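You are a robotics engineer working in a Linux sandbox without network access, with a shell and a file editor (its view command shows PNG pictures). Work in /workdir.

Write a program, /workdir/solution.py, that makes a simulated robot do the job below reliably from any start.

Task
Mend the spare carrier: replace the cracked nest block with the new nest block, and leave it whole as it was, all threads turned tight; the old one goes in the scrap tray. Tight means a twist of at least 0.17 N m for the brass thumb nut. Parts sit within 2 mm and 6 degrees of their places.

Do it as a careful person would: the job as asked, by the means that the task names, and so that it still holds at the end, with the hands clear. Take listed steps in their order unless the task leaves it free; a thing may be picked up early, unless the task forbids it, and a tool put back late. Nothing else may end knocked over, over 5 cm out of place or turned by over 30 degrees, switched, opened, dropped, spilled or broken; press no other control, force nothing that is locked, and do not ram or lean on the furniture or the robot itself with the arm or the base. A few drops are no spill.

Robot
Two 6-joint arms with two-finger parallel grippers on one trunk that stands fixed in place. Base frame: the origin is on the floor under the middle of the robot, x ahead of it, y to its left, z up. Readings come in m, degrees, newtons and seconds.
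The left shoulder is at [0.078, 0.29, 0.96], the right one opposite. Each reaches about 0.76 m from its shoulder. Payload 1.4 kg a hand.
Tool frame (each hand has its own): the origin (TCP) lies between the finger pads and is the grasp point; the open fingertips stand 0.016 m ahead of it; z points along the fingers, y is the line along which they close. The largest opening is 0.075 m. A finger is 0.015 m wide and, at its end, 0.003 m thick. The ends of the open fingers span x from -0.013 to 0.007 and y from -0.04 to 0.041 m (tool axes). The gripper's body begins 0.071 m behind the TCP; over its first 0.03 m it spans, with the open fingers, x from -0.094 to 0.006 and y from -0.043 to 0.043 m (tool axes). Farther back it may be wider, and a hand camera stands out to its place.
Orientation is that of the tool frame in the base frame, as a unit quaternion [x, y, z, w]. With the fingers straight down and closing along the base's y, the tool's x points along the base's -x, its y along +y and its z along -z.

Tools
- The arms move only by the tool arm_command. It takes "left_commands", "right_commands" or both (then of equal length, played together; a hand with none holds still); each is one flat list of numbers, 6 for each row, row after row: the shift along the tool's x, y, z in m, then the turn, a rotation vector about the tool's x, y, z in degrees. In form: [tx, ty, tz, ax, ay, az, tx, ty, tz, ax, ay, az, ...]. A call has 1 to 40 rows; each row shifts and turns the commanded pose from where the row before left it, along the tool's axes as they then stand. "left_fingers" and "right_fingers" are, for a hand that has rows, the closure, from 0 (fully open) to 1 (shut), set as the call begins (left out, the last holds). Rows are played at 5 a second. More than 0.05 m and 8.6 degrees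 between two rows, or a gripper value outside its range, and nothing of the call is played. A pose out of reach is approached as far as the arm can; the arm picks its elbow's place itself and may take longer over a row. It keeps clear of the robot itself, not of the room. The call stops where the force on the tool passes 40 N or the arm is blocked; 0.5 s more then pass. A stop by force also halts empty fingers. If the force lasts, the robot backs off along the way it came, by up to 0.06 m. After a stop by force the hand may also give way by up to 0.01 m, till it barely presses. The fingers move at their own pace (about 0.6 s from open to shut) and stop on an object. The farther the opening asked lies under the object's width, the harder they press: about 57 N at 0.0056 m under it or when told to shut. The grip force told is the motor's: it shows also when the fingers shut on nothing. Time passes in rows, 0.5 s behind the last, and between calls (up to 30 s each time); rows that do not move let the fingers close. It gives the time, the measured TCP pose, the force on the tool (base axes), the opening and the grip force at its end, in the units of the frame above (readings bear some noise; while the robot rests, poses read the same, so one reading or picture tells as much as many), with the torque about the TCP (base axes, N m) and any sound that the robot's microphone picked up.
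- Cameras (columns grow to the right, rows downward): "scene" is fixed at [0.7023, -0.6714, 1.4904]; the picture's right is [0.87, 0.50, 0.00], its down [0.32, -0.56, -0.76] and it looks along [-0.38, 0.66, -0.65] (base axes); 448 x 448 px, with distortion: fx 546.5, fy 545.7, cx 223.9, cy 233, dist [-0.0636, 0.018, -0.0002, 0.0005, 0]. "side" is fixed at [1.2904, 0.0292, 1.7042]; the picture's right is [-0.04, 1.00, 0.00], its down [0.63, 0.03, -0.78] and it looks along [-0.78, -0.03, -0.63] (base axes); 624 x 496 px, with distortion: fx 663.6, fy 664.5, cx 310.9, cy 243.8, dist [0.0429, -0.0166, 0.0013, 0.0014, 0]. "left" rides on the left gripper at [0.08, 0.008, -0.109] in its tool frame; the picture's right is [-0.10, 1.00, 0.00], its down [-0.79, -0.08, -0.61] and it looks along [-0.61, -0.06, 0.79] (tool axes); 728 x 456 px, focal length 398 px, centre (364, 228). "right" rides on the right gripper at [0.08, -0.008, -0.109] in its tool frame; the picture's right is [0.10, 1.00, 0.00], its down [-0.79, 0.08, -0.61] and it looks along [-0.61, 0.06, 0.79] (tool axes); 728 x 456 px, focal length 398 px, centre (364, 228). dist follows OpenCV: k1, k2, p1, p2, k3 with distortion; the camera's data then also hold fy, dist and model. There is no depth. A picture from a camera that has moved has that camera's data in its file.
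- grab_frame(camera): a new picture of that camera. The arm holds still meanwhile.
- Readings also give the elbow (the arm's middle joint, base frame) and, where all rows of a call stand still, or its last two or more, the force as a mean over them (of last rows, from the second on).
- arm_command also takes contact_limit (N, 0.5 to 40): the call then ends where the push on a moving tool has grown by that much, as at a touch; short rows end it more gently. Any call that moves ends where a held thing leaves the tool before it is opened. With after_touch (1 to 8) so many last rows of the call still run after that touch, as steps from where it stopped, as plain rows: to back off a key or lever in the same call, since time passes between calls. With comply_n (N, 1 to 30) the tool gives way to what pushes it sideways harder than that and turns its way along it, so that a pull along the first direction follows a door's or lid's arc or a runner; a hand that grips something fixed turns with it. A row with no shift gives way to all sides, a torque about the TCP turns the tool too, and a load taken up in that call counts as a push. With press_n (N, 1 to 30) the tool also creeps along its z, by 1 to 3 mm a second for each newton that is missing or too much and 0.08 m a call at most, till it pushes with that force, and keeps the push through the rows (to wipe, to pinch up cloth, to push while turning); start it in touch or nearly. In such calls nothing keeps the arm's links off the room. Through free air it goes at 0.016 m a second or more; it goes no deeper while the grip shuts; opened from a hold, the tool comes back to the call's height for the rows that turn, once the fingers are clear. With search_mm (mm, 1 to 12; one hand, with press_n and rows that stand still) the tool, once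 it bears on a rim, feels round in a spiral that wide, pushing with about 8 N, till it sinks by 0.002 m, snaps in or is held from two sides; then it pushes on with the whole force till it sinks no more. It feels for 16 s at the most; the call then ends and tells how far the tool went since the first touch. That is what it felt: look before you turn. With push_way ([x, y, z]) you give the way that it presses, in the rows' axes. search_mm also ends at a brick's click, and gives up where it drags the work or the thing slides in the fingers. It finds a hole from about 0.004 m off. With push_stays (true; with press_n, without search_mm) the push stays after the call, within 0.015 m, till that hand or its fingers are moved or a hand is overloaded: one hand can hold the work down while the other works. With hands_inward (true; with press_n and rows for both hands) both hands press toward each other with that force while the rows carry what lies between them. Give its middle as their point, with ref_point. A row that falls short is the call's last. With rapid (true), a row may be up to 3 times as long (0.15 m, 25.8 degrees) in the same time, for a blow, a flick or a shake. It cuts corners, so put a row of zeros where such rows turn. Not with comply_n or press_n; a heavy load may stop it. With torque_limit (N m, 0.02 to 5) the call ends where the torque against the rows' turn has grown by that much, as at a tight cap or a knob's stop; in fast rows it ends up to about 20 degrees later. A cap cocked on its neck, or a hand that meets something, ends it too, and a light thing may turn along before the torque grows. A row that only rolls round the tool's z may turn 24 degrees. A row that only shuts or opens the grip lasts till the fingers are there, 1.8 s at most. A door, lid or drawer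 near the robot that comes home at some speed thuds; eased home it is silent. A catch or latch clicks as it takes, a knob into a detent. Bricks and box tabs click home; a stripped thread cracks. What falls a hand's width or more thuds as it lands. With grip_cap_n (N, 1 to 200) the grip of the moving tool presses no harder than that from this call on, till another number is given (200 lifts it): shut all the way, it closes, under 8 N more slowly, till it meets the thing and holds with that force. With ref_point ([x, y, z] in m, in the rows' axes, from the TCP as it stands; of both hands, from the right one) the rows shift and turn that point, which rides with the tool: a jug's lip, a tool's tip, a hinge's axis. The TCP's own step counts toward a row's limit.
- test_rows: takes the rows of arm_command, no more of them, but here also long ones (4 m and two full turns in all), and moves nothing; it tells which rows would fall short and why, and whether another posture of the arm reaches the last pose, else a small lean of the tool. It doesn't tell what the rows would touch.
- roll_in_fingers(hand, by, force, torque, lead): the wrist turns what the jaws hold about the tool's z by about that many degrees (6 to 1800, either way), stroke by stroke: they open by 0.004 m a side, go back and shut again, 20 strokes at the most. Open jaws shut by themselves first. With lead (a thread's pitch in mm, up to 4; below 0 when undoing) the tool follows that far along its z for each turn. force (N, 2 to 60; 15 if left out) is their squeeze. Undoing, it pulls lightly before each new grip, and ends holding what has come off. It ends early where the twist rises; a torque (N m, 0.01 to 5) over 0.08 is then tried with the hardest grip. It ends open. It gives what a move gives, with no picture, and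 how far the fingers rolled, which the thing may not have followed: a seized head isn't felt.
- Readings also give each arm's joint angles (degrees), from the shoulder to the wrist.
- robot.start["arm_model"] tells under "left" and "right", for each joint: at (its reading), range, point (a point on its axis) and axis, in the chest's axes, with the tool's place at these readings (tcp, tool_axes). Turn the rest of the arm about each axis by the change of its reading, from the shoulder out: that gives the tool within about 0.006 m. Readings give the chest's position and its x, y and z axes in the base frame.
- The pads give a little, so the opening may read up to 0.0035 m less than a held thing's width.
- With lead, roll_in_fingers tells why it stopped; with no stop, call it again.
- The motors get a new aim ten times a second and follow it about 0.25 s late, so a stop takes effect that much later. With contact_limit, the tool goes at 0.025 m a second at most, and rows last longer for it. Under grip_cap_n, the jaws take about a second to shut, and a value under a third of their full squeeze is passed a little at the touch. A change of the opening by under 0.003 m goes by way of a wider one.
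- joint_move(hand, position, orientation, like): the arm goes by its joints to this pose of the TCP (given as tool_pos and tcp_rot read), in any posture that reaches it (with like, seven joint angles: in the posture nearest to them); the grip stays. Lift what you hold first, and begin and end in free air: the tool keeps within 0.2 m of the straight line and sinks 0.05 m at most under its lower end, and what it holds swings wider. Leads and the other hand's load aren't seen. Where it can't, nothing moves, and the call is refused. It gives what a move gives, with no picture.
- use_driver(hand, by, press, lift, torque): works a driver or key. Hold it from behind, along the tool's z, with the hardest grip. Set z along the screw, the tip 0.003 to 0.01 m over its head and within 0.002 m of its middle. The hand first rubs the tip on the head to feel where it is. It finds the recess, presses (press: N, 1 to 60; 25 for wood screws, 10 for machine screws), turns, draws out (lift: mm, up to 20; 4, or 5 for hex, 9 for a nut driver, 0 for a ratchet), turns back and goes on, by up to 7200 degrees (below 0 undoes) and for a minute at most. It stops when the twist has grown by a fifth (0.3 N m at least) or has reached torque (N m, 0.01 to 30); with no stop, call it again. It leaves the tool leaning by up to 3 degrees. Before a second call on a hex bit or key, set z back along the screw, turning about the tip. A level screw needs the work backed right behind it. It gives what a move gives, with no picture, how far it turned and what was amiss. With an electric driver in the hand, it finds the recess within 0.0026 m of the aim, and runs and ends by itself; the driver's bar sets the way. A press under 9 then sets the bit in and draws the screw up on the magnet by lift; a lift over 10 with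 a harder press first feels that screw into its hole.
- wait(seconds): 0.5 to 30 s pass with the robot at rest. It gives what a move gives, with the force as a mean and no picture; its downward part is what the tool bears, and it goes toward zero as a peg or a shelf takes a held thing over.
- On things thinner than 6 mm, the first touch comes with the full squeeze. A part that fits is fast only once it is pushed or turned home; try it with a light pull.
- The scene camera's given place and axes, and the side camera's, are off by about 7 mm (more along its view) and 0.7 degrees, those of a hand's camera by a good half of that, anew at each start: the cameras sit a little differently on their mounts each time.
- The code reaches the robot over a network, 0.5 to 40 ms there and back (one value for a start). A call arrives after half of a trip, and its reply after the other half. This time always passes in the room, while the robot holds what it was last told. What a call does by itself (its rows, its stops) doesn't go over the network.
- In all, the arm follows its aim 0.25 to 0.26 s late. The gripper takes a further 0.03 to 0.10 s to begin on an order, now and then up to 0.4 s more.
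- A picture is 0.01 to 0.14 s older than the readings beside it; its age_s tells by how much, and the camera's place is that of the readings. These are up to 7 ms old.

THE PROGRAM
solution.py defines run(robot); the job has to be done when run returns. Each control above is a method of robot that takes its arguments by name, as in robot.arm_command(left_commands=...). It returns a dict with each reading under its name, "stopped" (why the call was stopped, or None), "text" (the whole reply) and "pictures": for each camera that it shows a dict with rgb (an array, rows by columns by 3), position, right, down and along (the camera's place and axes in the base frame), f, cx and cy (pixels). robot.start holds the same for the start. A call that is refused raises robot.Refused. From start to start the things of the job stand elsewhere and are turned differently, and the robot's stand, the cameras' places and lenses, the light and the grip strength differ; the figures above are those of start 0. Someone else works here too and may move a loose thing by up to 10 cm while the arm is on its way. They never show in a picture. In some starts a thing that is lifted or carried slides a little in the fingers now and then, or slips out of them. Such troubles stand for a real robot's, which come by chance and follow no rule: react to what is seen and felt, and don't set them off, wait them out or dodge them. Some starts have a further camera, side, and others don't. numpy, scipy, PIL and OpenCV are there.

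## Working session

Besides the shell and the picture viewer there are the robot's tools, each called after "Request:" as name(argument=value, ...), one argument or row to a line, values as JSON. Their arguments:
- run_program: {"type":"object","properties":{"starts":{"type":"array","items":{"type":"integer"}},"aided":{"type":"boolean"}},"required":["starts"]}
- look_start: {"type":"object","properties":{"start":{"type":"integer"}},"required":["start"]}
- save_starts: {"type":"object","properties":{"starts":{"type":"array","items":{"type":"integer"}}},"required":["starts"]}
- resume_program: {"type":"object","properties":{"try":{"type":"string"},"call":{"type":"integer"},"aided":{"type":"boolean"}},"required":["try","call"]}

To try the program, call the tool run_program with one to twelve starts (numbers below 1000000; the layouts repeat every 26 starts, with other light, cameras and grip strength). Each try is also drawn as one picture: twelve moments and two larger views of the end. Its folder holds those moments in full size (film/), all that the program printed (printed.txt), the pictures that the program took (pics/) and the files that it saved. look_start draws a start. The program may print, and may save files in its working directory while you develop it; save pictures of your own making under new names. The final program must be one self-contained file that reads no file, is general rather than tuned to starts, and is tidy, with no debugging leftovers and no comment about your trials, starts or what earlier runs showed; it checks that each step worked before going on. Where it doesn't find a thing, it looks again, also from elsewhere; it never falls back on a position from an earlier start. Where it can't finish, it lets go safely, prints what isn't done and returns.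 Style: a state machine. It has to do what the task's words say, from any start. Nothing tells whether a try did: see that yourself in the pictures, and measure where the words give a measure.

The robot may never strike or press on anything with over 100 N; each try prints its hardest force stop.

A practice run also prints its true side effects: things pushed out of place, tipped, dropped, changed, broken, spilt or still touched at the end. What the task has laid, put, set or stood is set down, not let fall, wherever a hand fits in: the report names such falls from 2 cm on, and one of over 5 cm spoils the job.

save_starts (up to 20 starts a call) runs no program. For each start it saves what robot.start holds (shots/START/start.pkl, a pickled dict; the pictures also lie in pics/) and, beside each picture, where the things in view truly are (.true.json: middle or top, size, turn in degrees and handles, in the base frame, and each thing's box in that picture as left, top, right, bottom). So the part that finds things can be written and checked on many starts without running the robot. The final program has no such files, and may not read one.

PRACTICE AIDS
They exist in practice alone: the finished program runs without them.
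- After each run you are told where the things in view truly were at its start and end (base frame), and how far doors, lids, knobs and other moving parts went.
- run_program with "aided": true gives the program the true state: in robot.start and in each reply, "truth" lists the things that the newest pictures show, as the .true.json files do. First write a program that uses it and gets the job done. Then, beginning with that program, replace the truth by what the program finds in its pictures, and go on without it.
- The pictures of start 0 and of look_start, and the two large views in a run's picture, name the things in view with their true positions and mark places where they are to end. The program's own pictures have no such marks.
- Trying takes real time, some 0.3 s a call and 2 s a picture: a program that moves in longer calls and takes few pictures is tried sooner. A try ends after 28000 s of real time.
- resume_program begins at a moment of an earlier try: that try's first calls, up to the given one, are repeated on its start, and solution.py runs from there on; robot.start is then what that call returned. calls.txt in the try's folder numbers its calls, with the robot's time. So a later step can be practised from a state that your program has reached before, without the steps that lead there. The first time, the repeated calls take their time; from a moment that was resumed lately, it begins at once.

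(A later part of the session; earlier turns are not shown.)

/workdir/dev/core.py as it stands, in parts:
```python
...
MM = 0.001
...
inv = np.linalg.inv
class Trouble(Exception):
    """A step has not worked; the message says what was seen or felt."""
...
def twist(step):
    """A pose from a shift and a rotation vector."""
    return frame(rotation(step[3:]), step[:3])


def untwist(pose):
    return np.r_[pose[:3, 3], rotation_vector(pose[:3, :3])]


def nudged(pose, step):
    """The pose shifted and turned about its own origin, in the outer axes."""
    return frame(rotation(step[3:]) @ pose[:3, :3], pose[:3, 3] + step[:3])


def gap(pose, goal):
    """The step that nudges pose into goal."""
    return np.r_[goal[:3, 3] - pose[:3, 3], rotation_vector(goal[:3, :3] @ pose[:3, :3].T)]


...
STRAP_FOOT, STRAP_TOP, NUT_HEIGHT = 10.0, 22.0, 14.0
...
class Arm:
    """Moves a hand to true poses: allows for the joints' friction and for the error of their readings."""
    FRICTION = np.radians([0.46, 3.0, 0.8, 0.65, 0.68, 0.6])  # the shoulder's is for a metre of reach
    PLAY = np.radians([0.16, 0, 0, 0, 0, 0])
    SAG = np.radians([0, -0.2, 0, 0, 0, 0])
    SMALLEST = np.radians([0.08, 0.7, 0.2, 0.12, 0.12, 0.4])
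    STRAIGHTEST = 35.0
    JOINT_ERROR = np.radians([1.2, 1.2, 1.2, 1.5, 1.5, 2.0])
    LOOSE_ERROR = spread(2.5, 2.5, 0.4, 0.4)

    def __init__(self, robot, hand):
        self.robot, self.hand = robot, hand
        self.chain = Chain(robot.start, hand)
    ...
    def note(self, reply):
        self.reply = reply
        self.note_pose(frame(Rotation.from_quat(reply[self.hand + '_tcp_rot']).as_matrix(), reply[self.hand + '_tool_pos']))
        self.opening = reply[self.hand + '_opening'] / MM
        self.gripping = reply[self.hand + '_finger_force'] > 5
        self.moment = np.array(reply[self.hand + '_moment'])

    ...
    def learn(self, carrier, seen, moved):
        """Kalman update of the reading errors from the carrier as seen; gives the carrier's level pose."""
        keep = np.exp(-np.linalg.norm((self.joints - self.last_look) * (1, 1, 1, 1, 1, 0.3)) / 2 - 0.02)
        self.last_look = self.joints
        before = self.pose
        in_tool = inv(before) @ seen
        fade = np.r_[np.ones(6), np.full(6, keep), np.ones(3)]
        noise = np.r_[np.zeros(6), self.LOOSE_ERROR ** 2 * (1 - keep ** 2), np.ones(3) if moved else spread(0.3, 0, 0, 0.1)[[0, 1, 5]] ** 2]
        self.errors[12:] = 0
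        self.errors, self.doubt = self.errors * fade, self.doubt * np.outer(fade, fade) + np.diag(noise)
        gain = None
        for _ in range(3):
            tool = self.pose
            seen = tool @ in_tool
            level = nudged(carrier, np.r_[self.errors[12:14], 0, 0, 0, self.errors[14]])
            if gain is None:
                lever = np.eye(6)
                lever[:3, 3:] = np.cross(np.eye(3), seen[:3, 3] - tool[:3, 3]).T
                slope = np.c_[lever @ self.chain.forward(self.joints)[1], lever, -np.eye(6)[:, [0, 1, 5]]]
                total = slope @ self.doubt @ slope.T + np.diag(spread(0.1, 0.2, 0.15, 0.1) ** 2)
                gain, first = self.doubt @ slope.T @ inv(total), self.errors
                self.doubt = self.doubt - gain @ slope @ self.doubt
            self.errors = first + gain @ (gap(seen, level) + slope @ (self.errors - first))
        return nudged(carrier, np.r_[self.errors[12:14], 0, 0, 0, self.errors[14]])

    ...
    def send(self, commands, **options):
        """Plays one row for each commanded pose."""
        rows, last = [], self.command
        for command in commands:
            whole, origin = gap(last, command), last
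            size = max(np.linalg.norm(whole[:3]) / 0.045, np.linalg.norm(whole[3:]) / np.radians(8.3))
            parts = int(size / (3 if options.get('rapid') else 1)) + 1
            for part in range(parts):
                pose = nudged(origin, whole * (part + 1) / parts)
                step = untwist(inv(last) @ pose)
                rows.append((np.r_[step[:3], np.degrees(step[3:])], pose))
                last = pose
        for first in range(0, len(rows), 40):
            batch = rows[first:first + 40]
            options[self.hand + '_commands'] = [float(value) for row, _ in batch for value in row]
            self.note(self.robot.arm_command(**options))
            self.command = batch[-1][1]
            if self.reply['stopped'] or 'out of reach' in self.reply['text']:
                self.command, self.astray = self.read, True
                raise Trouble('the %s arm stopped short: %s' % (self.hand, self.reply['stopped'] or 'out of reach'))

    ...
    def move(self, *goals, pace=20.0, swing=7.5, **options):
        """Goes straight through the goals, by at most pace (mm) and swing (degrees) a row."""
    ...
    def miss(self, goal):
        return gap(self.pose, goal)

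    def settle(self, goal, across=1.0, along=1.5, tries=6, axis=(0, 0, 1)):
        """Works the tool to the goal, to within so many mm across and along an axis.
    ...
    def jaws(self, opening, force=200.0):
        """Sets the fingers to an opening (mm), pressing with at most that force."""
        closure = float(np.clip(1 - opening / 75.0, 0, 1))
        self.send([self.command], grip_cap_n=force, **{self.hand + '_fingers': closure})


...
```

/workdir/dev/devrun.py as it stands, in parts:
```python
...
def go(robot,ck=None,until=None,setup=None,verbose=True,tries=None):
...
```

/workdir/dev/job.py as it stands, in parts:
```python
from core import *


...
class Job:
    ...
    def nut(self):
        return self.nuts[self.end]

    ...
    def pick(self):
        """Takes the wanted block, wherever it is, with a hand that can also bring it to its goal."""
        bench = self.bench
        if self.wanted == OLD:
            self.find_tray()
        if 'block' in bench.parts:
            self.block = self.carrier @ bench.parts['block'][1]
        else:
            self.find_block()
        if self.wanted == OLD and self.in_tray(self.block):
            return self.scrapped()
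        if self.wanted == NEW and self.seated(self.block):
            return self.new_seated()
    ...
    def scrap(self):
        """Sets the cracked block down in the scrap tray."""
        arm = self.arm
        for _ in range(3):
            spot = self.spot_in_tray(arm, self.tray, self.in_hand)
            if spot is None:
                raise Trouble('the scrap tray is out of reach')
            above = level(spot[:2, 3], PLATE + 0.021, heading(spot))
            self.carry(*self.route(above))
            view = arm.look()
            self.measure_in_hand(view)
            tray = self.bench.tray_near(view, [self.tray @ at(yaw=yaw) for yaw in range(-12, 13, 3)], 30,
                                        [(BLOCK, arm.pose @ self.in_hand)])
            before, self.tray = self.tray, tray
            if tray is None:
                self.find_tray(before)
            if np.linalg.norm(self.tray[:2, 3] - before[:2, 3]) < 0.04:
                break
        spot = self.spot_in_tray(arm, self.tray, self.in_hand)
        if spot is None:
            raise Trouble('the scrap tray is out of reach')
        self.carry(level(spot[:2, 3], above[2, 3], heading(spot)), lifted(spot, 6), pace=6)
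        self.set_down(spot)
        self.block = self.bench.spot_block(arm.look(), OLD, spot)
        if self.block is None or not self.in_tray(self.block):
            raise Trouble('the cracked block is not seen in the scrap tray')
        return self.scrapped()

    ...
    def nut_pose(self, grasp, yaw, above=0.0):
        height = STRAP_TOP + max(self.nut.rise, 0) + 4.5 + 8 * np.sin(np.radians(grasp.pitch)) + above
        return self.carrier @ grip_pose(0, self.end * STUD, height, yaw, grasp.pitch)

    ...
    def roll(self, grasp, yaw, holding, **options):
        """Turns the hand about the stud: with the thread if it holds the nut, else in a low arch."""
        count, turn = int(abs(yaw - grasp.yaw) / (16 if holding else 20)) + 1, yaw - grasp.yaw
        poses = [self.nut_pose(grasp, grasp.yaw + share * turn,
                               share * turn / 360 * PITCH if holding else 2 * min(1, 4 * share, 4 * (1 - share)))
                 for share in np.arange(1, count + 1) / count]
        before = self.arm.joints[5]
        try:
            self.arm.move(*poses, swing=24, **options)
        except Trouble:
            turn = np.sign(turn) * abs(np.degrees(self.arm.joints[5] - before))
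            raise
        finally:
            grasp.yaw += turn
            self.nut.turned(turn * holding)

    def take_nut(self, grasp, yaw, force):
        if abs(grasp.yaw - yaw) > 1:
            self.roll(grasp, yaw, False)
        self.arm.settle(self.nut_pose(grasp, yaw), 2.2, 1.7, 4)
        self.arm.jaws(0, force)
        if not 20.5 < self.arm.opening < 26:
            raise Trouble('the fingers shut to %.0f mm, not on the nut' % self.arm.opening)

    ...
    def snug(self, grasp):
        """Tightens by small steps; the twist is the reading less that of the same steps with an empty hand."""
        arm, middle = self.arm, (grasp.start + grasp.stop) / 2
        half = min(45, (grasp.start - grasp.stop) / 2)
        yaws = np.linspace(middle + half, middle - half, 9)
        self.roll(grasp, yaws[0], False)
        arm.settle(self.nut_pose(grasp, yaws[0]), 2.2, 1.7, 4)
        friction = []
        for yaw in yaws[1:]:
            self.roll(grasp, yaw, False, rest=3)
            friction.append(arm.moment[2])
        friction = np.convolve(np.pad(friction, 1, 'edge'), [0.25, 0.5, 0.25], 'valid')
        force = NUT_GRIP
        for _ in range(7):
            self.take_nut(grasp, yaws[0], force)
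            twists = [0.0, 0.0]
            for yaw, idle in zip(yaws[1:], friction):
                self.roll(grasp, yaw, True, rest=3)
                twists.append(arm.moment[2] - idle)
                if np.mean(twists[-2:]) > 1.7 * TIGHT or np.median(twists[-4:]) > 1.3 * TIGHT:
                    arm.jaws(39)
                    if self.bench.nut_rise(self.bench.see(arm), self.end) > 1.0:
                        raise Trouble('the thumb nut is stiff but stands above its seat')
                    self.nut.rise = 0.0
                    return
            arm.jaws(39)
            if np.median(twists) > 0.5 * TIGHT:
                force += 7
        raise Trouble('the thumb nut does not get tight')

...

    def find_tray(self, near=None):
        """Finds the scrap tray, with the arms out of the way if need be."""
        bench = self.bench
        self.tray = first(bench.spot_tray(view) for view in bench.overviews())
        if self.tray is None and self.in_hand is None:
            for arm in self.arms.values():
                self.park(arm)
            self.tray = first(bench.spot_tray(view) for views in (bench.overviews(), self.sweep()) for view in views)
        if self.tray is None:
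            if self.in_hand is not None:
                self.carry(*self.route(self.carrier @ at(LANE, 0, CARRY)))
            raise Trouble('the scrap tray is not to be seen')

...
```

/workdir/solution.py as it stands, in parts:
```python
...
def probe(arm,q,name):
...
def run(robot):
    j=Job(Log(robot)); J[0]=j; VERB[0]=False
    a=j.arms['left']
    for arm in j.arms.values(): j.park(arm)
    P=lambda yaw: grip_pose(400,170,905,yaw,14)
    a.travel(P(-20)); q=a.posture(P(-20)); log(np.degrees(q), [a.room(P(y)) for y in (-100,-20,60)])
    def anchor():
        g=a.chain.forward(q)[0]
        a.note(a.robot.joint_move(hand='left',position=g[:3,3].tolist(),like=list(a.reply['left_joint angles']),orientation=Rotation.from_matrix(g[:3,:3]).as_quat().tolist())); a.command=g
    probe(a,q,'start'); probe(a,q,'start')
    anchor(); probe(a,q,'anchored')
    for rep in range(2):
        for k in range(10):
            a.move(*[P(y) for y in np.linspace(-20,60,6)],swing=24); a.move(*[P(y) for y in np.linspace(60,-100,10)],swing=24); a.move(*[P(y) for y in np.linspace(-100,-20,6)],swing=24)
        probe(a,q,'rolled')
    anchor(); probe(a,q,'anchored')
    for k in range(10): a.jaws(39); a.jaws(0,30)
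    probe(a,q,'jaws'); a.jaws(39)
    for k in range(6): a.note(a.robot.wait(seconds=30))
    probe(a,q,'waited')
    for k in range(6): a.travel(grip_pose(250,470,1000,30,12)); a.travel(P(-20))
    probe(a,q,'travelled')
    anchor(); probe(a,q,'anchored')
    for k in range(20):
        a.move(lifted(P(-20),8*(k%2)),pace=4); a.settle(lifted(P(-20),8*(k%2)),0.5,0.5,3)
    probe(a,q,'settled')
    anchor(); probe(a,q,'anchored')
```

```bash
cd /workdir; python3 - <<'EOF'
s=open('solution.py').read()
i=s.index("    probe(a,q,'start'); probe")
s=s[:i]+'''    def cyc(n,swing=24):
        for k in range(n):
            a.move(*[P(y) for y in np.linspace(-20,60,6)],swing=swing); a.move(*[P(y) for y in np.linspace(60,-100,10)],swing=swing); a.move(*[P(y) for y in np.linspace(-100,-20,6)],swing=swing)
    anchor(); probe(a,q,'anchored')
    ROUND[0]=True
    cyc(25); probe(a,q,'rounded'); probe(a,q,'rounded')
    ROUND[0]=False
    anchor(); probe(a,q,'anchored')
    for k in range(25):
        a.move(*[P(y) for y in np.r_[np.linspace(-20,60,6),np.linspace(60,-100,10),np.linspace(-100,-20,6)]],swing=24)
    probe(a,q,'onecall'); probe(a,q,'onecall')
    anchor(); probe(a,q,'anchored')
    cyc(25); probe(a,q,'plain'); probe(a,q,'plain')
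    anchor(); probe(a,q,'anchored')
    cyc(12,7.5); probe(a,q,'slow'); probe(a,q,'slow')
ROUND=[False]
def send(self, commands, **options):
    rows, last = [], self.command
    for command in commands:
        whole, origin = gap(last, command), last
        size = max(np.linalg.norm(whole[:3]) / 0.045, np.linalg.norm(whole[3:]) / np.radians(8.3))
        parts = int(size / (3 if options.get('rapid') else 1)) + 1
        for part in range(parts):
            pose = nudged(origin, whole * (part + 1) / parts)
            step = untwist(inv(last) @ pose)
            row=np.r_[step[:3], np.degrees(step[3:])]
            if ROUND[0]:
                row=np.r_[row[:3].round(4),row[3:].round(1)]; pose=last@twist(np.r_[row[:3],np.radians(row[3:])])
            rows.append((row, pose))
            last = pose
    for first in range(0, len(rows), 40):
        batch = rows[first:first + 40]
        options[self.hand + '_commands'] = [float(value) for row, _ in batch for value in row]
        self.note(self.robot.arm_command(**options))
        self.command = batch[-1][1]
Arm.send=send
'''
open('solution.py','w').write(s)
EOF
```

```text
(no output)
```

Request:
run_program(
  starts=[5,3],
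)

```text
start 5: the program ran to its end; ended at 818 s after 268 calls; force stops 0; side effects: none; picture: runs/026_start5/film.png
truly, at the start (base frame, m): new nest block middle [0.512, 0.151, 0.814], turned 78.0 degrees; strap clamp middle [0.418, -0.038, 0.838], turned -90.0 degrees; strap clamp middle [0.418, -0.142, 0.838], turned -90.0 degrees; brass thumb nut middle [0.418, -0.038, 0.851], turned -90.0 degrees; brass thumb nut middle [0.418, -0.142, 0.851], turned -90.0 degrees; cracked nest block middle [0.418, -0.09, 0.836], turned -90.0 degrees; scrap tray top [0.418, -0.3, 0.804], turned -90.0 degrees; spare carrier middle [0.418, -0.09, 0.828], turned -90.0 degrees; spare part tray middle [0.418, 0.115, 0.804], turned -90.0 degrees; scrap tray middle [0.418, -0.3, 0.816], turned -90.0 degrees; timer dial middle [0.594, -0.18, 0.859], turned to -60.0 degrees (shut -60.0, open 60.0); start button middle [0.592, -0.275, 0.853], slid to -0.0 (shut 0.0, open 0.003); emergency stop button middle [0.61, 0.128, 0.881], slid to 0.0 (shut 0.0, open 0.007); feed button middle [0.594, 0.195, 0.855], slid to -0.0 (shut 0.0, open 0.003); return button middle [0.594, 0.248, 0.855], slid to -0.0 (shut 0.0, open 0.003); red reject box middle [0.634, -0.075, 0.817], turned -93.0 degrees
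truly, at the end (base frame, m): new nest block middle [0.512, 0.151, 0.814], turned 78.0 degrees; strap clamp middle [0.418, -0.038, 0.838], turned -90.0 degrees; strap clamp middle [0.418, -0.142, 0.838], turned -90.0 degrees; brass thumb nut middle [0.418, -0.038, 0.851], turned -90.0 degrees; brass thumb nut middle [0.418, -0.142, 0.851], turned -90.0 degrees; cracked nest block middle [0.418, -0.09, 0.836], turned -90.0 degrees; scrap tray top [0.418, -0.3, 0.804], turned -90.0 degrees; spare part tray middle [0.418, 0.115, 0.804], turned -90.0 degrees; feed button middle [0.594, 0.195, 0.855], slid to -0.0 (shut 0.0, open 0.003); emergency stop button middle [0.61, 0.128, 0.881], slid to 0.0 (shut 0.0, open 0.007); return button middle [0.594, 0.248, 0.855], slid to -0.0 (shut 0.0, open 0.003); nest switch middle [0.645, 0.25, 0.861], turned to 0.0 degrees (shut 0.0, open 90.0); test button middle [0.592, 0.345, 0.843], slid to -0.0 (shut 0.0, open 0.003); spare carrier middle [0.418, -0.09, 0.828], turned -90.0 degrees; store button middle [0.592, 0.378, 0.843], slid to -0.0 (shut 0.0, open 0.003); green pass box middle [0.63, 0.025, 0.817], turned -88.0 degrees
truly, parts that move: timer dial turns from -60 (shut) to 60 (open) degrees: -60 at the start, -60 to -60 on the way, -60 at the end; start button slides from 0 (shut) to 3 (open) mm: -0 at the start, -0 to -0 on the way, -0 at the end; emergency stop button slides from 0 (shut) to 7 (open) mm: 0 at the start, 0 to 0 on the way, 0 at the end; feed button slides from 0 (shut) to 3 (open) mm: -0 at the start, -0 to -0 on the way, -0 at the end; return button slides from 0 (shut) to 3 (open) mm: -0 at the start, -0 to -0 on the way, -0 at the end; trim dial turns from -90 (shut) to 90 (open) degrees: 0 at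 the start, 0 to 0 on the way, 0 at the end; store button slides from 0 (shut) to 3 (open) mm: -0 at the start, -0 to -0 on the way, -0 at the end; test button slides from 0 (shut) to 3 (open) mm: -0 at the start, -0 to -0 on the way, -0 at the end

start 3: the program ran to its end; ended at 813 s after 268 calls; force stops 0; side effects: none; picture: runs/026_start3/film.png
truly, at the start (base frame, m): new nest block middle [0.375, 0.133, 0.814], turned -93.0 degrees; strap clamp middle [0.468, -0.038, 0.838], turned -90.0 degrees; strap clamp middle [0.468, -0.142, 0.838], turned -90.0 degrees; brass thumb nut middle [0.468, -0.038, 0.851], turned -90.0 degrees; brass thumb nut middle [0.468, -0.142, 0.851], turned -90.0 degrees; cracked nest block middle [0.468, -0.09, 0.836], turned -90.0 degrees; scrap tray top [0.468, -0.3, 0.804], turned -90.0 degrees; scrap tray middle [0.468, -0.3, 0.816], turned -90.0 degrees; spare carrier middle [0.468, -0.09, 0.828], turned -90.0 degrees; spare part tray middle [0.468, 0.115, 0.804], turned -90.0 degrees; start button middle [0.642, -0.275, 0.853], slid to -0.0 (shut 0.0, open 0.003); timer dial middle [0.644, -0.18, 0.859], turned to -60.0 degrees (shut -60.0, open 60.0); emergency stop button middle [0.66, 0.128, 0.881], slid to 0.0 (shut 0.0, open 0.007); feed button middle [0.644, 0.195, 0.855], slid to -0.0 (shut 0.0, open 0.003); curing box middle [0.715, -0.225, 0.828], turned -90.0 degrees
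truly, at the end (base frame, m): new nest block middle [0.375, 0.133, 0.814], turned -93.0 degrees; strap clamp middle [0.468, -0.038, 0.838], turned -90.0 degrees; strap clamp middle [0.468, -0.142, 0.838], turned -90.0 degrees; brass thumb nut middle [0.468, -0.038, 0.851], turned -90.0 degrees; brass thumb nut middle [0.468, -0.142, 0.851], turned -90.0 degrees; cracked nest block middle [0.468, -0.09, 0.836], turned -90.0 degrees; scrap tray top [0.468, -0.3, 0.804], turned -90.0 degrees; spare part tray middle [0.468, 0.115, 0.804], turned -90.0 degrees; feed button middle [0.644, 0.195, 0.855], slid to -0.0 (shut 0.0, open 0.003); emergency stop button middle [0.66, 0.128, 0.881], slid to 0.0 (shut 0.0, open 0.007); spare carrier middle [0.468, -0.09, 0.828], turned -90.0 degrees; green pass box middle [0.68, 0.025, 0.817], turned -88.0 degrees; scrap tray middle [0.468, -0.3, 0.816], turned -90.0 degrees; trim dial middle [0.65, 0.432, 0.849], turned to 0.0 degrees (shut -90.0, open 90.0); red reject box middle [0.684, -0.075, 0.817], turned -93.0 degrees; tester hood middle [0.768, 0.395, 0.868], turned to -0.0 degrees (shut 0.0, open 105.0)
truly, parts that move: start button slides from 0 (shut) to 3 (open) mm: -0 at the start, -0 to -0 on the way, -0 at the end; timer dial turns from -60 (shut) to 60 (open) degrees: -60 at the start, -60 to -60 on the way, -60 at the end; emergency stop button slides from 0 (shut) to 7 (open) mm: 0 at the start, 0 to 0 on the way, 0 at the end; feed button slides from 0 (shut) to 3 (open) mm: -0 at the start, -0 to -0 on the way, -0 at the end; trim dial turns from -90 (shut) to 90 (open) degrees: 0 at the start, 0 to 0 on the way, 0 at the end; nest switch turns from 0 (shut) to 90 (open) degrees: 0 at the start, 0 to 0 on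 the way, 0 at the end; tester hood turns from 0 (shut) to 105 (open) degrees: -0 at the start, -0 to -0 on the way, -0 at the end
```

```bash
cd /workdir; cat runs/026_start5/log.txt; cat runs/026_start3/log.txt
```

```text
[20.93 16.88 98.35 50.77 90.23  0.92] [np.float64(24.222742928420665), np.float64(37.226775193298934), np.float64(23.70779735063116)]
anchored   t   25 mid [ 0.03 -0.13 -0.21 -0.06  0.16  0.07] half [0.33 1.18 0.93 0.78 0.75 0.66] cart [ 1.4 -0.3  1.7 -0.  -0.4  0.1] sd [0.11 0.15 0.43 0.35 0.17 0.1 ]
rounded    t  206 mid [ 0.03 -0.39  0.04 -0.16  0.15  0.04] half [0.36 0.96 0.67 0.83 0.78 0.66] cart [ 0.8 -0.1  2.2 -0.1 -0.5  0. ] sd [0.06 0.08 0.23 0.18 0.04 0.12]
rounded    t  220 mid [ 0.16 -0.16 -0.16 -0.15  0.19  0.11] half [0.25 1.15 0.86 0.67 0.65 0.62] cart [ 1.3 -1.   1.7 -0.  -0.5 -0. ] sd [0.28 0.13 0.12 0.14 0.1  0.21]
anchored   t  235 mid [ 0.02 -0.3  -0.08 -0.08  0.17  0.08] half [0.44 1.22 1.03 0.66 0.73 0.74] cart [ 1.  -0.   2.1 -0.  -0.5  0.1] sd [0.09 0.07 0.29 0.4  0.17 0.13]
onecall    t  378 mid [ 0.21 -0.54 -0.14  0.03  0.36  0.17] half [0.35 1.13 0.76 0.88 0.64 0.64] cart [ 0.8 -0.7  3.9  0.1 -0.7  0. ] sd [0.11 0.15 0.22 0.26 0.08 0.15]
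onecall    t  393 mid [ 0.27 -0.37 -0.37  0.24  0.4   0.17] half [0.39 0.99 0.62 0.91 0.7  0.73] cart [ 0.8 -1.   3.8  0.1 -0.6 -0. ] sd [0.15 0.21 0.37 0.17 0.23 0.13]
anchored   t  408 mid [ 0.07 -0.31 -0.03 -0.12  0.12  0.09] half [0.46 1.08 0.81 0.79 0.72 0.76] cart [ 0.8 -0.5  2.  -0.1 -0.5  0. ] sd [0.06 0.22 0.21 0.11 0.08 0.14]
plain      t  589 mid [ 0.36 -0.79  0.14  0.08  0.55  0.29] half [0.31 1.12 0.87 0.7  0.7  0.64] cart [-0.8 -0.6  4.   0.2 -0.7  0.1] sd [0.2  0.16 0.52 0.38 0.24 0.17]
plain      t  603 mid [ 0.24 -0.72  0.16 -0.13  0.47  0.25] half [0.46 1.07 0.83 0.71 0.77 0.84] cart [ 0.1 -0.4  3.6  0.1 -0.8  0.1] sd [0.21 0.45 0.53 0.16 0.16 0.2 ]
anchored   t  618 mid [ 0.1  -0.15 -0.3   0.07  0.09  0.19] half [0.38 1.02 0.62 1.   0.61 0.77] cart [ 1.1 -1.   2.2 -0.1 -0.4  0.1] sd [0.08 0.12 0.32 0.37 0.14 0.16]
slow       t  804 mid [ 0.57 -0.36  2.3  -2.65  0.29  0.62] half [0.33 0.96 0.66 0.84 0.63 0.64] cart [-1.4 -2.9 -7.7 -0.1 -0.7  0.1] sd [0.07 0.22 0.6  0.69 0.13 0.09]
slow       t  818 mid [ 0.57 -0.16  2.27 -2.82  0.38  0.64] half [0.44 1.2  0.86 0.83 0.75 0.71] cart [-0.7 -3.  -8.7 -0.1 -0.7  0.1] sd [0.09 0.04 0.26 0.28 0.27 0.18]
[20.91 16.93 98.28 50.78 90.22  0.89] [np.float64(24.20047357208301), np.float64(37.2158007054495), np.float64(23.6911618810097)]
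anchored   t   25 mid [-0.05 -0.12 -0.24  0.11 -0.01 -0.01] half [0.41 1.29 0.87 0.72 0.75 0.71] cart [ 0.9 -0.   1.8 -0.1 -0.2  0. ] sd [0.18 0.21 0.18 0.1  0.2  0.09]
rounded    t  205 mid [ 0.11 -0.28  0.06 -0.14  0.11  0.13] half [0.23 1.14 0.85 0.58 0.54 0.6 ] cart [ 0.3 -0.6  1.5 -0.1 -0.4  0. ] sd [0.26 0.21 0.33 0.1  0.22 0.05]
rounded    t  219 mid [ 0.08 -0.09 -0.25  0.13  0.05  0.15] half [0.32 1.14 0.8  0.66 0.7  0.66] cart [ 0.6 -0.7  1.6 -0.1 -0.2  0.1] sd [0.31 0.1  0.2  0.17 0.17 0.29]
anchored   t  234 mid [ 0.   -0.19 -0.24  0.27 -0.01  0.01] half [0.36 1.13 0.8  0.64 0.69 0.69] cart [ 0.2 -0.1  2.2 -0.1 -0.1  0. ] sd [0.14 0.08 0.3  0.15 0.06 0.14]
onecall    t  376 mid [ 0.05 -1.32  1.1  -0.47  0.44 -0.05] half [0.28 1.07 0.83 0.54 0.72 0.55] cart [-2.2  1.9  2.9  0.2 -0.8  0. ] sd [0.09 0.09 0.22 0.2  0.19 0.07]
onecall    t  391 mid [ 0.09 -1.2   0.76 -0.2   0.5   0.04] half [0.31 1.04 0.73 0.67 0.65 0.59] cart [-1.7  1.6  3.7  0.2 -0.8  0.1] sd [0.18 0.12 0.3  0.32 0.19 0.04]
anchored   t  405 mid [ 0.01 -0.14 -0.22  0.06  0.07 -0.03] half [0.32 1.04 0.66 0.73 0.73 0.73] cart [ 0.9 -0.2  1.8 -0.  -0.3 -0. ] sd [0.09 0.11 0.16 0.18 0.19 0.09]
plain      t  585 mid [ 0.05 -1.43  0.91 -0.21  0.55  0.1 ] half [0.28 1.09 0.84 0.48 0.65 0.62] cart [-2.1  2.1  4.4  0.2 -0.9  0.2] sd [0.1  0.18 0.21 0.08 0.11 0.14]
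plain      t  599 mid [ 0.09 -1.4   0.95 -0.29  0.65  0.13] half [0.38 1.13 0.74 0.71 0.73 0.66] cart [-2.   2.1  4.   0.3 -0.9  0.2] sd [0.14 0.12 0.19 0.28 0.23 0.11]
anchored   t  614 mid [ 0.09 -0.15 -0.35  0.12  0.05  0.12] half [0.21 1.02 0.63 0.69 0.53 0.54] cart [ 1.1 -1.   2.5 -0.1 -0.4  0. ] sd [0.06 0.11 0.34 0.21 0.18 0.02]
slow       t  799 mid [ 0.42 -0.17  1.75 -2.01  0.02  0.4 ] half [0.35 1.2  0.9  0.6  0.74 0.65] cart [-1.3 -2.6 -6.5 -0.2 -0.4 -0. ] sd [0.17 0.17 0.24 0.16 0.16 0.1 ]
slow       t  813 mid [ 0.55 -0.18  1.68 -1.95  0.11  0.51] half [0.37 1.04 0.77 0.6  0.8  0.72] cart [-1.4 -3.2 -6.1 -0.2 -0.4 -0. ] sd [0.12 0.13 0.25 0.07 0.1  0.16]
```

```bash
cd /workdir; cp dev/core.py dev/core_v3.py; cp dev/job.py dev/job_v3.py; python3 - <<'EOF'
import re
def sub(path,a,b):
    s=open(path).read(); assert s.count(a)==1,(a,s.count(a)); open(path,'w').write(s.replace(a,b))
c='dev/core.py'; j='dev/job.py'
sub(c,'''        """Plays one row for each commanded pose."""''','''        """Plays one row for each commanded pose. Rows are rounded here, so that the command stays known exactly."""''')
sub(c,'''                pose = nudged(origin, whole * (part + 1) / parts)
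                step = untwist(inv(last) @ pose)
                rows.append((np.r_[step[:3], np.degrees(step[3:])], pose))
                last = pose
        for first in range(0, len(rows), 40):
            batch = rows[first:first + 40]
''','''                step = untwist(inv(last) @ nudged(origin, whole * (part + 1) / parts))
                shift, turn = step[:3].round(4), np.degrees(step[3:]).round(1)
                last = last @ twist(np.r_[shift, np.radians(turn)])
                rows.append((np.r_[shift, turn], last))
        for begin in range(0, len(rows), 40):
            batch = rows[begin:begin + 40]
''')
sub(c,"FRICTION = np.radians([0.46, 3.0, 0.8, 0.65, 0.68, 0.6])","FRICTION = np.radians([0.48, 3.1, 0.8, 0.68, 0.7, 0.65])")
sub(c,"SAG = np.radians([0, -0.2, 0, 0, 0, 0])","SAG = np.radians([0, -0.2, -0.15, 0, 0, 0])")
sub(c,'''                gain, first = self.doubt @ slope.T @ inv(total), self.errors''','''                gain, prior = self.doubt @ slope.T @ inv(total), self.errors''')
sub(c,'''self.errors = first + gain @ (gap(seen, level) + slope @ (self.errors - first))''','''self.errors = prior + gain @ (gap(seen, placed) + slope @ (self.errors - prior))''')
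sub(c,'''            level = nudged(carrier, np.r_[self.errors[12:14], 0, 0, 0, self.errors[14]])''','''            placed = nudged(carrier, np.r_[self.errors[12:14], 0, 0, 0, self.errors[14]])''')
sub(j,'''        height = STRAP_TOP + max(self.nut.rise, 0) + 4.5 + 8 * np.sin(np.radians(grasp.pitch)) + above''',
'''        """The fingers round the upper part of the nut, well above the strap."""
        height = STRAP_TOP + max(self.nut.rise + 5, 7) + 8 * np.sin(np.radians(grasp.pitch)) + above''')
sub(j,"if holding else 2 * min(1, 4 * share, 4 * (1 - share)))","if holding else 3 * min(1, 5 * share, 4 * (1 - share)))")
sub(j,'''        if abs(grasp.yaw - yaw) > 1:
            self.roll(grasp, yaw, False)
        self.arm.settle(self.nut_pose(grasp, yaw), 2.2, 1.7, 4)
        self.arm.jaws(0, force)
''','''        self.ready_at_nut(grasp, yaw)
        self.arm.jaws(0, force)
''')
sub(j,'''    def take_nut(self, grasp, yaw, force):''','''    def ready_at_nut(self, grasp, yaw):
        """Brings the open fingers round to a yaw, keeping them above the strap."""
        arm = self.arm
        if abs(grasp.yaw - yaw) > 1:
            if arm.miss(self.nut_pose(grasp, grasp.yaw))[2] > 3 * MM:
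                arm.move(self.nut_pose(grasp, grasp.yaw, 3), pace=4)
            self.roll(grasp, yaw, False)
        arm.settle(self.nut_pose(grasp, yaw), 2.0, 1.5, 4)
        if np.linalg.norm(arm.miss(self.nut_pose(grasp, yaw))[:3]) > 6 * MM:
            raise Trouble('the fingers do not get round the nut')

    def take_nut(self, grasp, yaw, force):''')
sub(j,'''        self.roll(grasp, yaws[0], False)
        arm.settle(self.nut_pose(grasp, yaws[0]), 2.2, 1.7, 4)
        friction = []''','''        self.ready_at_nut(grasp, yaws[0])
        friction = []''')
sub(j,"def find_tray(self, near=None):","def find_tray(self):")
sub(j,"self.find_tray(before)","self.find_tray()")
EOF
cat > dev/build.py <<'EOF'
core=open('/workdir/dev/core.py').read(); job=open('/workdir/dev/job.py').read().replace('from core import *\n','',1)
doc='''"""Mends the spare carrier: swaps its cracked nest block for the new one and clamps that down.

A state machine loosens each thumb nut and swings its strap aside, sets the cracked block down in the
scrap tray, seats the new block on the pins, swings the straps back and tightens the nuts by felt twist.
The things are found by fitting their outlines to the pictures; the carrier, as the hand cameras see
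it, also puts right the errors of the arms' readings.
"""
'''
open('/workdir/solution.py','w').write(doc+core.rstrip('\n')+'\n'+job)
EOF
cat > dev/runner.py <<'EOF'
import sys; sys.path.append('/workdir/dev')
from devrun import *
def run(robot):
    go(robot,tries=4)
EOF
cp dev/runner.py solution.py; python3 -c "import sys; sys.path.append('dev'); import job"
```

```text
(no output)
```

Request:
run_program(
  starts=[5,2,22,24,9,25],
  aided=true,
)

```text
start 5: the program ran to its end; ended at 788 s after 583 calls; force stops 0; side effects: none; picture: runs/027_start5/film.png
truly, at the start (base frame, m): new nest block middle [0.512, 0.151, 0.814], turned 78.0 degrees; strap clamp middle [0.418, -0.038, 0.838], turned -90.0 degrees; strap clamp middle [0.418, -0.142, 0.838], turned -90.0 degrees; brass thumb nut middle [0.418, -0.038, 0.851], turned -90.0 degrees; brass thumb nut middle [0.418, -0.142, 0.851], turned -90.0 degrees; cracked nest block middle [0.418, -0.09, 0.836], turned -90.0 degrees; scrap tray top [0.418, -0.3, 0.804], turned -90.0 degrees; spare carrier middle [0.418, -0.09, 0.828], turned -90.0 degrees; spare part tray middle [0.418, 0.115, 0.804], turned -90.0 degrees; scrap tray middle [0.418, -0.3, 0.816], turned -90.0 degrees; timer dial middle [0.594, -0.18, 0.859], turned to -60.0 degrees (shut -60.0, open 60.0); start button middle [0.592, -0.275, 0.853], slid to -0.0 (shut 0.0, open 0.003); emergency stop button middle [0.61, 0.128, 0.881], slid to 0.0 (shut 0.0, open 0.007); feed button middle [0.594, 0.195, 0.855], slid to -0.0 (shut 0.0, open 0.003); return button middle [0.594, 0.248, 0.855], slid to -0.0 (shut 0.0, open 0.003); red reject box middle [0.634, -0.075, 0.817], turned -93.0 degrees
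truly, at the end (base frame, m): new nest block middle [0.413, -0.092, 0.836], turned 88.0 degrees; strap clamp middle [0.413, -0.039, 0.838], turned -95.0 degrees; strap clamp middle [0.411, -0.144, 0.838], turned -92.0 degrees; brass thumb nut middle [0.414, -0.04, 0.851], turned -119.0 degrees; brass thumb nut middle [0.411, -0.144, 0.851], turned -119.0 degrees; cracked nest block middle [0.412, -0.3, 0.818], turned -90.0 degrees; scrap tray top [0.418, -0.3, 0.804], turned -90.0 degrees; scrap tray middle [0.418, -0.3, 0.816], turned -90.0 degrees; store button middle [0.592, 0.378, 0.843], slid to -0.0 (shut 0.0, open 0.003); test button middle [0.592, 0.345, 0.843], slid to -0.0 (shut 0.0, open 0.003); start button middle [0.592, -0.275, 0.853], slid to -0.0 (shut 0.0, open 0.003); return button middle [0.594, 0.248, 0.855], slid to -0.0 (shut 0.0, open 0.003); spare part tray middle [0.418, 0.115, 0.804], turned -90.0 degrees
truly, parts that move: timer dial turns from -60 (shut) to 60 (open) degrees: -60 at the start, -60 to -60 on the way, -60 at the end; start button slides from 0 (shut) to 3 (open) mm: -0 at the start, -0 to -0 on the way, -0 at the end; emergency stop button slides from 0 (shut) to 7 (open) mm: 0 at the start, 0 to 0 on the way, 0 at the end; feed button slides from 0 (shut) to 3 (open) mm: -0 at the start, -0 to -0 on the way, -0 at the end; return button slides from 0 (shut) to 3 (open) mm: -0 at the start, -0 to -0 on the way, -0 at the end; trim dial turns from -90 (shut) to 90 (open) degrees: 0 at the start, 0 to 0 on the way, 0 at the end; store button slides from 0 (shut) to 3 (open) mm: -0 at the start, -0 to -0 on the way, -0 at the end; test button slides from 0 (shut) to 3 (open) mm: -0 at the start, -0 to -0 on the way, -0 at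 the end
tighten: the left arm stopped short: out of reach
The carrier is mended.

start 2: the program ran to its end; ended at 830 s after 626 calls; force stops 0; side effects: none; picture: runs/027_start2/film.png
truly, at the start (base frame, m): new nest block middle [0.526, 0.327, 0.819], turned -107.0 degrees; strap clamp middle [0.518, 0.162, 0.838], turned -90.0 degrees; strap clamp middle [0.518, 0.058, 0.838], turned -90.0 degrees; brass thumb nut middle [0.518, 0.162, 0.851], turned -90.0 degrees; brass thumb nut middle [0.518, 0.058, 0.851], turned -90.0 degrees; cracked nest block middle [0.518, 0.11, 0.836], turned -90.0 degrees; scrap tray top [0.518, -0.1, 0.804], turned -90.0 degrees; scrap tray middle [0.518, -0.1, 0.816], turned -90.0 degrees; spare carrier middle [0.518, 0.11, 0.828], turned -90.0 degrees; spare part tray middle [0.545, 0.324, 0.804], turned -92.0 degrees; start button middle [0.692, -0.075, 0.853], slid to -0.0 (shut 0.0, open 0.003); emergency stop button middle [0.71, 0.328, 0.881], slid to 0.0 (shut 0.0, open 0.007); timer dial middle [0.694, 0.02, 0.859], turned to -60.0 degrees (shut -60.0, open 60.0); feed button middle [0.694, 0.395, 0.855], slid to -0.0 (shut 0.0, open 0.003)
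truly, at the end (base frame, m): new nest block middle [0.513, 0.111, 0.836], turned -90.0 degrees; strap clamp middle [0.513, 0.163, 0.838], turned -89.0 degrees; strap clamp middle [0.512, 0.059, 0.838], turned -87.0 degrees; brass thumb nut middle [0.513, 0.162, 0.851], turned -117.0 degrees; brass thumb nut middle [0.513, 0.058, 0.851], turned -115.0 degrees; cracked nest block middle [0.513, -0.084, 0.818], turned -121.0 degrees; scrap tray top [0.518, -0.1, 0.804], turned -90.0 degrees; spare part tray middle [0.545, 0.324, 0.804], turned -92.0 degrees
truly, parts that move: start button slides from 0 (shut) to 3 (open) mm: -0 at the start, -0 to -0 on the way, -0 at the end; emergency stop button slides from 0 (shut) to 7 (open) mm: 0 at the start, 0 to 0 on the way, 0 at the end; timer dial turns from -60 (shut) to 60 (open) degrees: -60 at the start, -60 to -60 on the way, -60 at the end; feed button slides from 0 (shut) to 3 (open) mm: -0 at the start, -0 to -0 on the way, -0 at the end; return button slides from 0 (shut) to 3 (open) mm: -0 at the start, -0 to -0 on the way, -0 at the end; curing box lid turns from 0 (shut) to 105 (open) degrees: -0 at the start, -0 to -0 on the way, -0 at the end; nest switch turns from 0 (shut) to 90 (open) degrees: 0 at the start, 0 to 0 on the way, 0 at the end; test button slides from 0 (shut) to 3 (open) mm: -0 at the start, -0 to -0 on the way, -0 at the end
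The carrier is mended.

start 22: the program ran to its end; ended at 743 s after 535 calls; force stops 0; side effects: none; picture: runs/027_start22/film.png
truly, at the start (base frame, m): new nest block middle [0.572, 0.374, 0.814], turned -72.0 degrees; strap clamp middle [0.468, 0.162, 0.838], turned -90.0 degrees; strap clamp middle [0.468, 0.058, 0.838], turned -90.0 degrees; brass thumb nut middle [0.468, 0.162, 0.851], turned -90.0 degrees; brass thumb nut middle [0.468, 0.058, 0.851], turned -90.0 degrees; cracked nest block middle [0.468, 0.11, 0.836], turned -90.0 degrees; scrap tray top [0.468, -0.1, 0.804], turned -90.0 degrees; scrap tray middle [0.468, -0.1, 0.816], turned -90.0 degrees; spare part tray middle [0.468, 0.315, 0.804], turned -90.0 degrees; spare carrier middle [0.468, 0.11, 0.828], turned -90.0 degrees; start button middle [0.642, -0.075, 0.853], slid to -0.0 (shut 0.0, open 0.003); emergency stop button middle [0.66, 0.328, 0.881], slid to 0.0 (shut 0.0, open 0.007); feed button middle [0.644, 0.395, 0.855], slid to -0.0 (shut 0.0, open 0.003); timer dial middle [0.644, 0.02, 0.859], turned to -60.0 degrees (shut -60.0, open 60.0); curing box cord middle [0.771, -0.152, 0.823]; curing box middle [0.715, -0.025, 0.828], turned -90.0 degrees
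truly, at the end (base frame, m): new nest block middle [0.465, 0.111, 0.836], turned -89.0 degrees; strap clamp middle [0.464, 0.164, 0.838], turned -88.0 degrees; strap clamp middle [0.466, 0.059, 0.838], turned -88.0 degrees; brass thumb nut middle [0.464, 0.163, 0.851], turned -115.0 degrees; brass thumb nut middle [0.466, 0.059, 0.851], turned -115.0 degrees; cracked nest block middle [0.461, -0.081, 0.818], turned -135.0 degrees; scrap tray top [0.468, -0.1, 0.804], turned -90.0 degrees; spare part tray middle [0.468, 0.315, 0.804], turned -90.0 degrees; return button middle [0.644, 0.448, 0.855], slid to -0.0 (shut 0.0, open 0.003); feed button middle [0.644, 0.395, 0.855], slid to -0.0 (shut 0.0, open 0.003); test button middle [0.642, 0.545, 0.843], slid to -0.0 (shut 0.0, open 0.003)
truly, parts that move: start button slides from 0 (shut) to 3 (open) mm: -0 at the start, -0 to -0 on the way, -0 at the end; emergency stop button slides from 0 (shut) to 7 (open) mm: 0 at the start, 0 to 0 on the way, 0 at the end; feed button slides from 0 (shut) to 3 (open) mm: -0 at the start, -0 to -0 on the way, -0 at the end; timer dial turns from -60 (shut) to 60 (open) degrees: -60 at the start, -60 to -60 on the way, -60 at the end; return button slides from 0 (shut) to 3 (open) mm: -0 at the start, -0 to -0 on the way, -0 at the end; test button slides from 0 (shut) to 3 (open) mm: -0 at the start, -0 to -0 on the way, -0 at the end; store button slides from 0 (shut) to 3 (open) mm: -0 at the start, -0 to -0 on the way, -0 at the end; curing box lid turns from 0 (shut) to 105 (open) degrees: -0 at the start, -0 to -0 on the way, -0 at the end
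The carrier is mended.

start 24: the program ran to its end; ended at 727 s after 526 calls; force stops 0; side effects: none; picture: runs/027_start24/film.png
truly, at the start (base frame, m): new nest block middle [0.398, 0.208, 0.814], turned 91.0 degrees; strap clamp middle [0.468, 0.112, 0.838], turned -90.0 degrees; strap clamp middle [0.468, 0.008, 0.838], turned -90.0 degrees; brass thumb nut middle [0.468, 0.112, 0.851], turned -90.0 degrees; brass thumb nut middle [0.468, 0.008, 0.851], turned -90.0 degrees; cracked nest block middle [0.468, 0.06, 0.836], turned -90.0 degrees; scrap tray top [0.468, -0.15, 0.804], turned -90.0 degrees; spare carrier middle [0.468, 0.06, 0.828], turned -90.0 degrees; scrap tray middle [0.468, -0.15, 0.816], turned -90.0 degrees; spare part tray middle [0.48, 0.279, 0.804], turned -88.0 degrees; emergency stop button middle [0.66, 0.278, 0.881], slid to 0.0 (shut 0.0, open 0.007); timer dial middle [0.644, -0.03, 0.859], turned to -60.0 degrees (shut -60.0, open 60.0); start button middle [0.642, -0.125, 0.853], slid to -0.0 (shut 0.0, open 0.003); feed button middle [0.644, 0.345, 0.855], slid to -0.0 (shut 0.0, open 0.003); green pass box middle [0.68, 0.175, 0.817], turned -88.0 degrees; red reject box middle [0.684, 0.075, 0.817], turned -93.0 degrees
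truly, at the end (base frame, m): new nest block middle [0.463, 0.06, 0.836], turned 89.0 degrees; strap clamp middle [0.464, 0.112, 0.838], turned -89.0 degrees; strap clamp middle [0.463, 0.008, 0.838], turned -90.0 degrees; brass thumb nut middle [0.464, 0.112, 0.851], turned -116.0 degrees; brass thumb nut middle [0.463, 0.008, 0.851], turned -114.0 degrees; cracked nest block middle [0.466, -0.15, 0.818], turned -91.0 degrees; scrap tray top [0.468, -0.15, 0.804], turned -90.0 degrees; spare part tray middle [0.48, 0.279, 0.804], turned -88.0 degrees; feed button middle [0.644, 0.345, 0.855], slid to -0.0 (shut 0.0, open 0.003); scrap tray middle [0.468, -0.15, 0.816], turned -90.0 degrees
truly, parts that move: emergency stop button slides from 0 (shut) to 7 (open) mm: 0 at the start, 0 to 0 on the way, 0 at the end; timer dial turns from -60 (shut) to 60 (open) degrees: -60 at the start, -60 to -60 on the way, -60 at the end; start button slides from 0 (shut) to 3 (open) mm: -0 at the start, -0 to -0 on the way, -0 at the end; feed button slides from 0 (shut) to 3 (open) mm: -0 at the start, -0 to -0 on the way, -0 at the end; test button slides from 0 (shut) to 3 (open) mm: -0 at the start, -0 to -0 on the way, -0 at the end; return button slides from 0 (shut) to 3 (open) mm: -0 at the start, -0 to -0 on the way, -0 at the end; store button slides from 0 (shut) to 3 (open) mm: -0 at the start, -0 to -0 on the way, -0 at the end; curing box lid turns from 0 (shut) to 105 (open) degrees: -0 at the start, -0 to -0 on the way, -0 at the end
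The carrier is mended.

start 9: the program ran to its end; ended at 746 s after 527 calls; force stops 0; side effects: none; picture: runs/027_start9/film.png
truly, at the start (base frame, m): new nest block middle [0.375, 0.276, 0.819], turned -7.0 degrees; strap clamp middle [0.418, 0.062, 0.838], turned -90.0 degrees; strap clamp middle [0.418, -0.042, 0.838], turned -90.0 degrees; brass thumb nut middle [0.418, 0.062, 0.851], turned -90.0 degrees; brass thumb nut middle [0.418, -0.042, 0.851], turned -90.0 degrees; cracked nest block middle [0.418, 0.01, 0.836], turned -90.0 degrees; scrap tray top [0.418, -0.2, 0.804], turned -90.0 degrees; spare part tray middle [0.394, 0.257, 0.804], turned -83.0 degrees; spare carrier middle [0.418, 0.01, 0.828], turned -90.0 degrees; emergency stop button middle [0.61, 0.228, 0.881], slid to 0.0 (shut 0.0, open 0.007); scrap tray middle [0.418, -0.2, 0.816], turned -90.0 degrees; feed button middle [0.594, 0.295, 0.855], slid to -0.0 (shut 0.0, open 0.003); green pass box middle [0.63, 0.125, 0.817], turned -88.0 degrees; timer dial middle [0.594, -0.08, 0.859], turned to -60.0 degrees (shut -60.0, open 60.0); red reject box middle [0.634, 0.025, 0.817], turned -93.0 degrees; main switch middle [0.7, 0.228, 0.862], turned to 90.0 degrees (shut 0.0, open 90.0)
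truly, at the end (base frame, m): new nest block middle [0.414, 0.01, 0.836], turned -91.0 degrees; strap clamp middle [0.414, 0.062, 0.838], turned -90.0 degrees; strap clamp middle [0.414, -0.043, 0.838], turned -91.0 degrees; brass thumb nut middle [0.414, 0.062, 0.851], turned -111.0 degrees; brass thumb nut middle [0.414, -0.042, 0.851], turned -118.0 degrees; cracked nest block middle [0.414, -0.2, 0.818], turned -89.0 degrees; scrap tray top [0.418, -0.2, 0.804], turned -90.0 degrees; spare part tray middle [0.394, 0.257, 0.804], turned -83.0 degrees; scrap tray middle [0.418, -0.2, 0.816], turned -90.0 degrees; feed button middle [0.594, 0.295, 0.855], slid to -0.0 (shut 0.0, open 0.003)
truly, parts that move: emergency stop button slides from 0 (shut) to 7 (open) mm: 0 at the start, 0 to 0 on the way, 0 at the end; feed button slides from 0 (shut) to 3 (open) mm: -0 at the start, -0 to -0 on the way, -0 at the end; timer dial turns from -60 (shut) to 60 (open) degrees: -60 at the start, -60 to -60 on the way, -60 at the end; main switch turns from 0 (shut) to 90 (open) degrees: 90 at the start, 90 to 90 on the way, 90 at the end; store button slides from 0 (shut) to 3 (open) mm: -0 at the start, -0 to -0 on the way, -0 at the end; test button slides from 0 (shut) to 3 (open) mm: -0 at the start, -0 to -0 on the way, -0 at the end; start button slides from 0 (shut) to 3 (open) mm: -0 at the start, -0 to -0 on the way, -0 at the end; curing box lid turns from 0 (shut) to 105 (open) degrees: -0 at the start, -0 to -0 on the way, -0 at the end
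loosen: the right arm stopped short: out of reach
tighten: the right arm stopped short: out of reach
The carrier is mended.

start 25: the program ran to its end; ended at 692 s after 476 calls; force stops 0; side effects: none; picture: runs/027_start25/film.png
truly, at the start (base frame, m): new nest block middle [0.324, 0.248, 0.814], turned 135.0 degrees; strap clamp middle [0.368, 0.112, 0.838], turned -90.0 degrees; strap clamp middle [0.368, 0.008, 0.838], turned -90.0 degrees; brass thumb nut middle [0.368, 0.112, 0.851], turned -90.0 degrees; brass thumb nut middle [0.368, 0.008, 0.851], turned -90.0 degrees; cracked nest block middle [0.368, 0.06, 0.836], turned -90.0 degrees; scrap tray top [0.368, -0.15, 0.804], turned -90.0 degrees; scrap tray middle [0.368, -0.15, 0.816], turned -90.0 degrees; spare carrier middle [0.368, 0.06, 0.828], turned -90.0 degrees; spare part tray middle [0.408, 0.296, 0.804], turned -57.0 degrees; emergency stop button middle [0.56, 0.278, 0.881], slid to 0.0 (shut 0.0, open 0.007); timer dial middle [0.544, -0.03, 0.859], turned to -60.0 degrees (shut -60.0, open 60.0); start button middle [0.542, -0.125, 0.853], slid to -0.0 (shut 0.0, open 0.003); feed button middle [0.544, 0.345, 0.855], slid to -0.0 (shut 0.0, open 0.003); green pass box middle [0.58, 0.175, 0.817], turned -88.0 degrees; red reject box middle [0.584, 0.075, 0.817], turned -93.0 degrees
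truly, at the end (base frame, m): new nest block middle [0.363, 0.061, 0.836], turned 91.0 degrees; strap clamp middle [0.362, 0.114, 0.838], turned -91.0 degrees; strap clamp middle [0.365, 0.009, 0.838], turned -90.0 degrees; brass thumb nut middle [0.362, 0.113, 0.851], turned -116.0 degrees; brass thumb nut middle [0.364, 0.009, 0.851], turned -110.0 degrees; cracked nest block middle [0.365, -0.151, 0.818], turned -91.0 degrees; scrap tray top [0.368, -0.15, 0.804], turned -90.0 degrees; spare part tray middle [0.408, 0.296, 0.804], turned -57.0 degrees; feed button middle [0.544, 0.345, 0.855], slid to -0.0 (shut 0.0, open 0.003); emergency stop button middle [0.56, 0.278, 0.881], slid to 0.0 (shut 0.0, open 0.007); scrap tray middle [0.368, -0.15, 0.816], turned -90.0 degrees
truly, parts that move: emergency stop button slides from 0 (shut) to 7 (open) mm: 0 at the start, 0 to 0 on the way, 0 at the end; timer dial turns from -60 (shut) to 60 (open) degrees: -60 at the start, -60 to -60 on the way, -60 at the end; start button slides from 0 (shut) to 3 (open) mm: -0 at the start, -0 to -0 on the way, -0 at the end; feed button slides from 0 (shut) to 3 (open) mm: -0 at the start, -0 to -0 on the way, -0 at the end; test button slides from 0 (shut) to 3 (open) mm: -0 at the start, -0 to -0 on the way, -0 at the end; store button slides from 0 (shut) to 3 (open) mm: -0 at the start, -0 to -0 on the way, -0 at the end; nest switch turns from 0 (shut) to 90 (open) degrees: 0 at the start, 0 to 0 on the way, 0 at the end; main switch turns from 0 (shut) to 90 (open) degrees: 90 at the start, 90 to 90 on the way, 90 at the end
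The carrier is mended.
```

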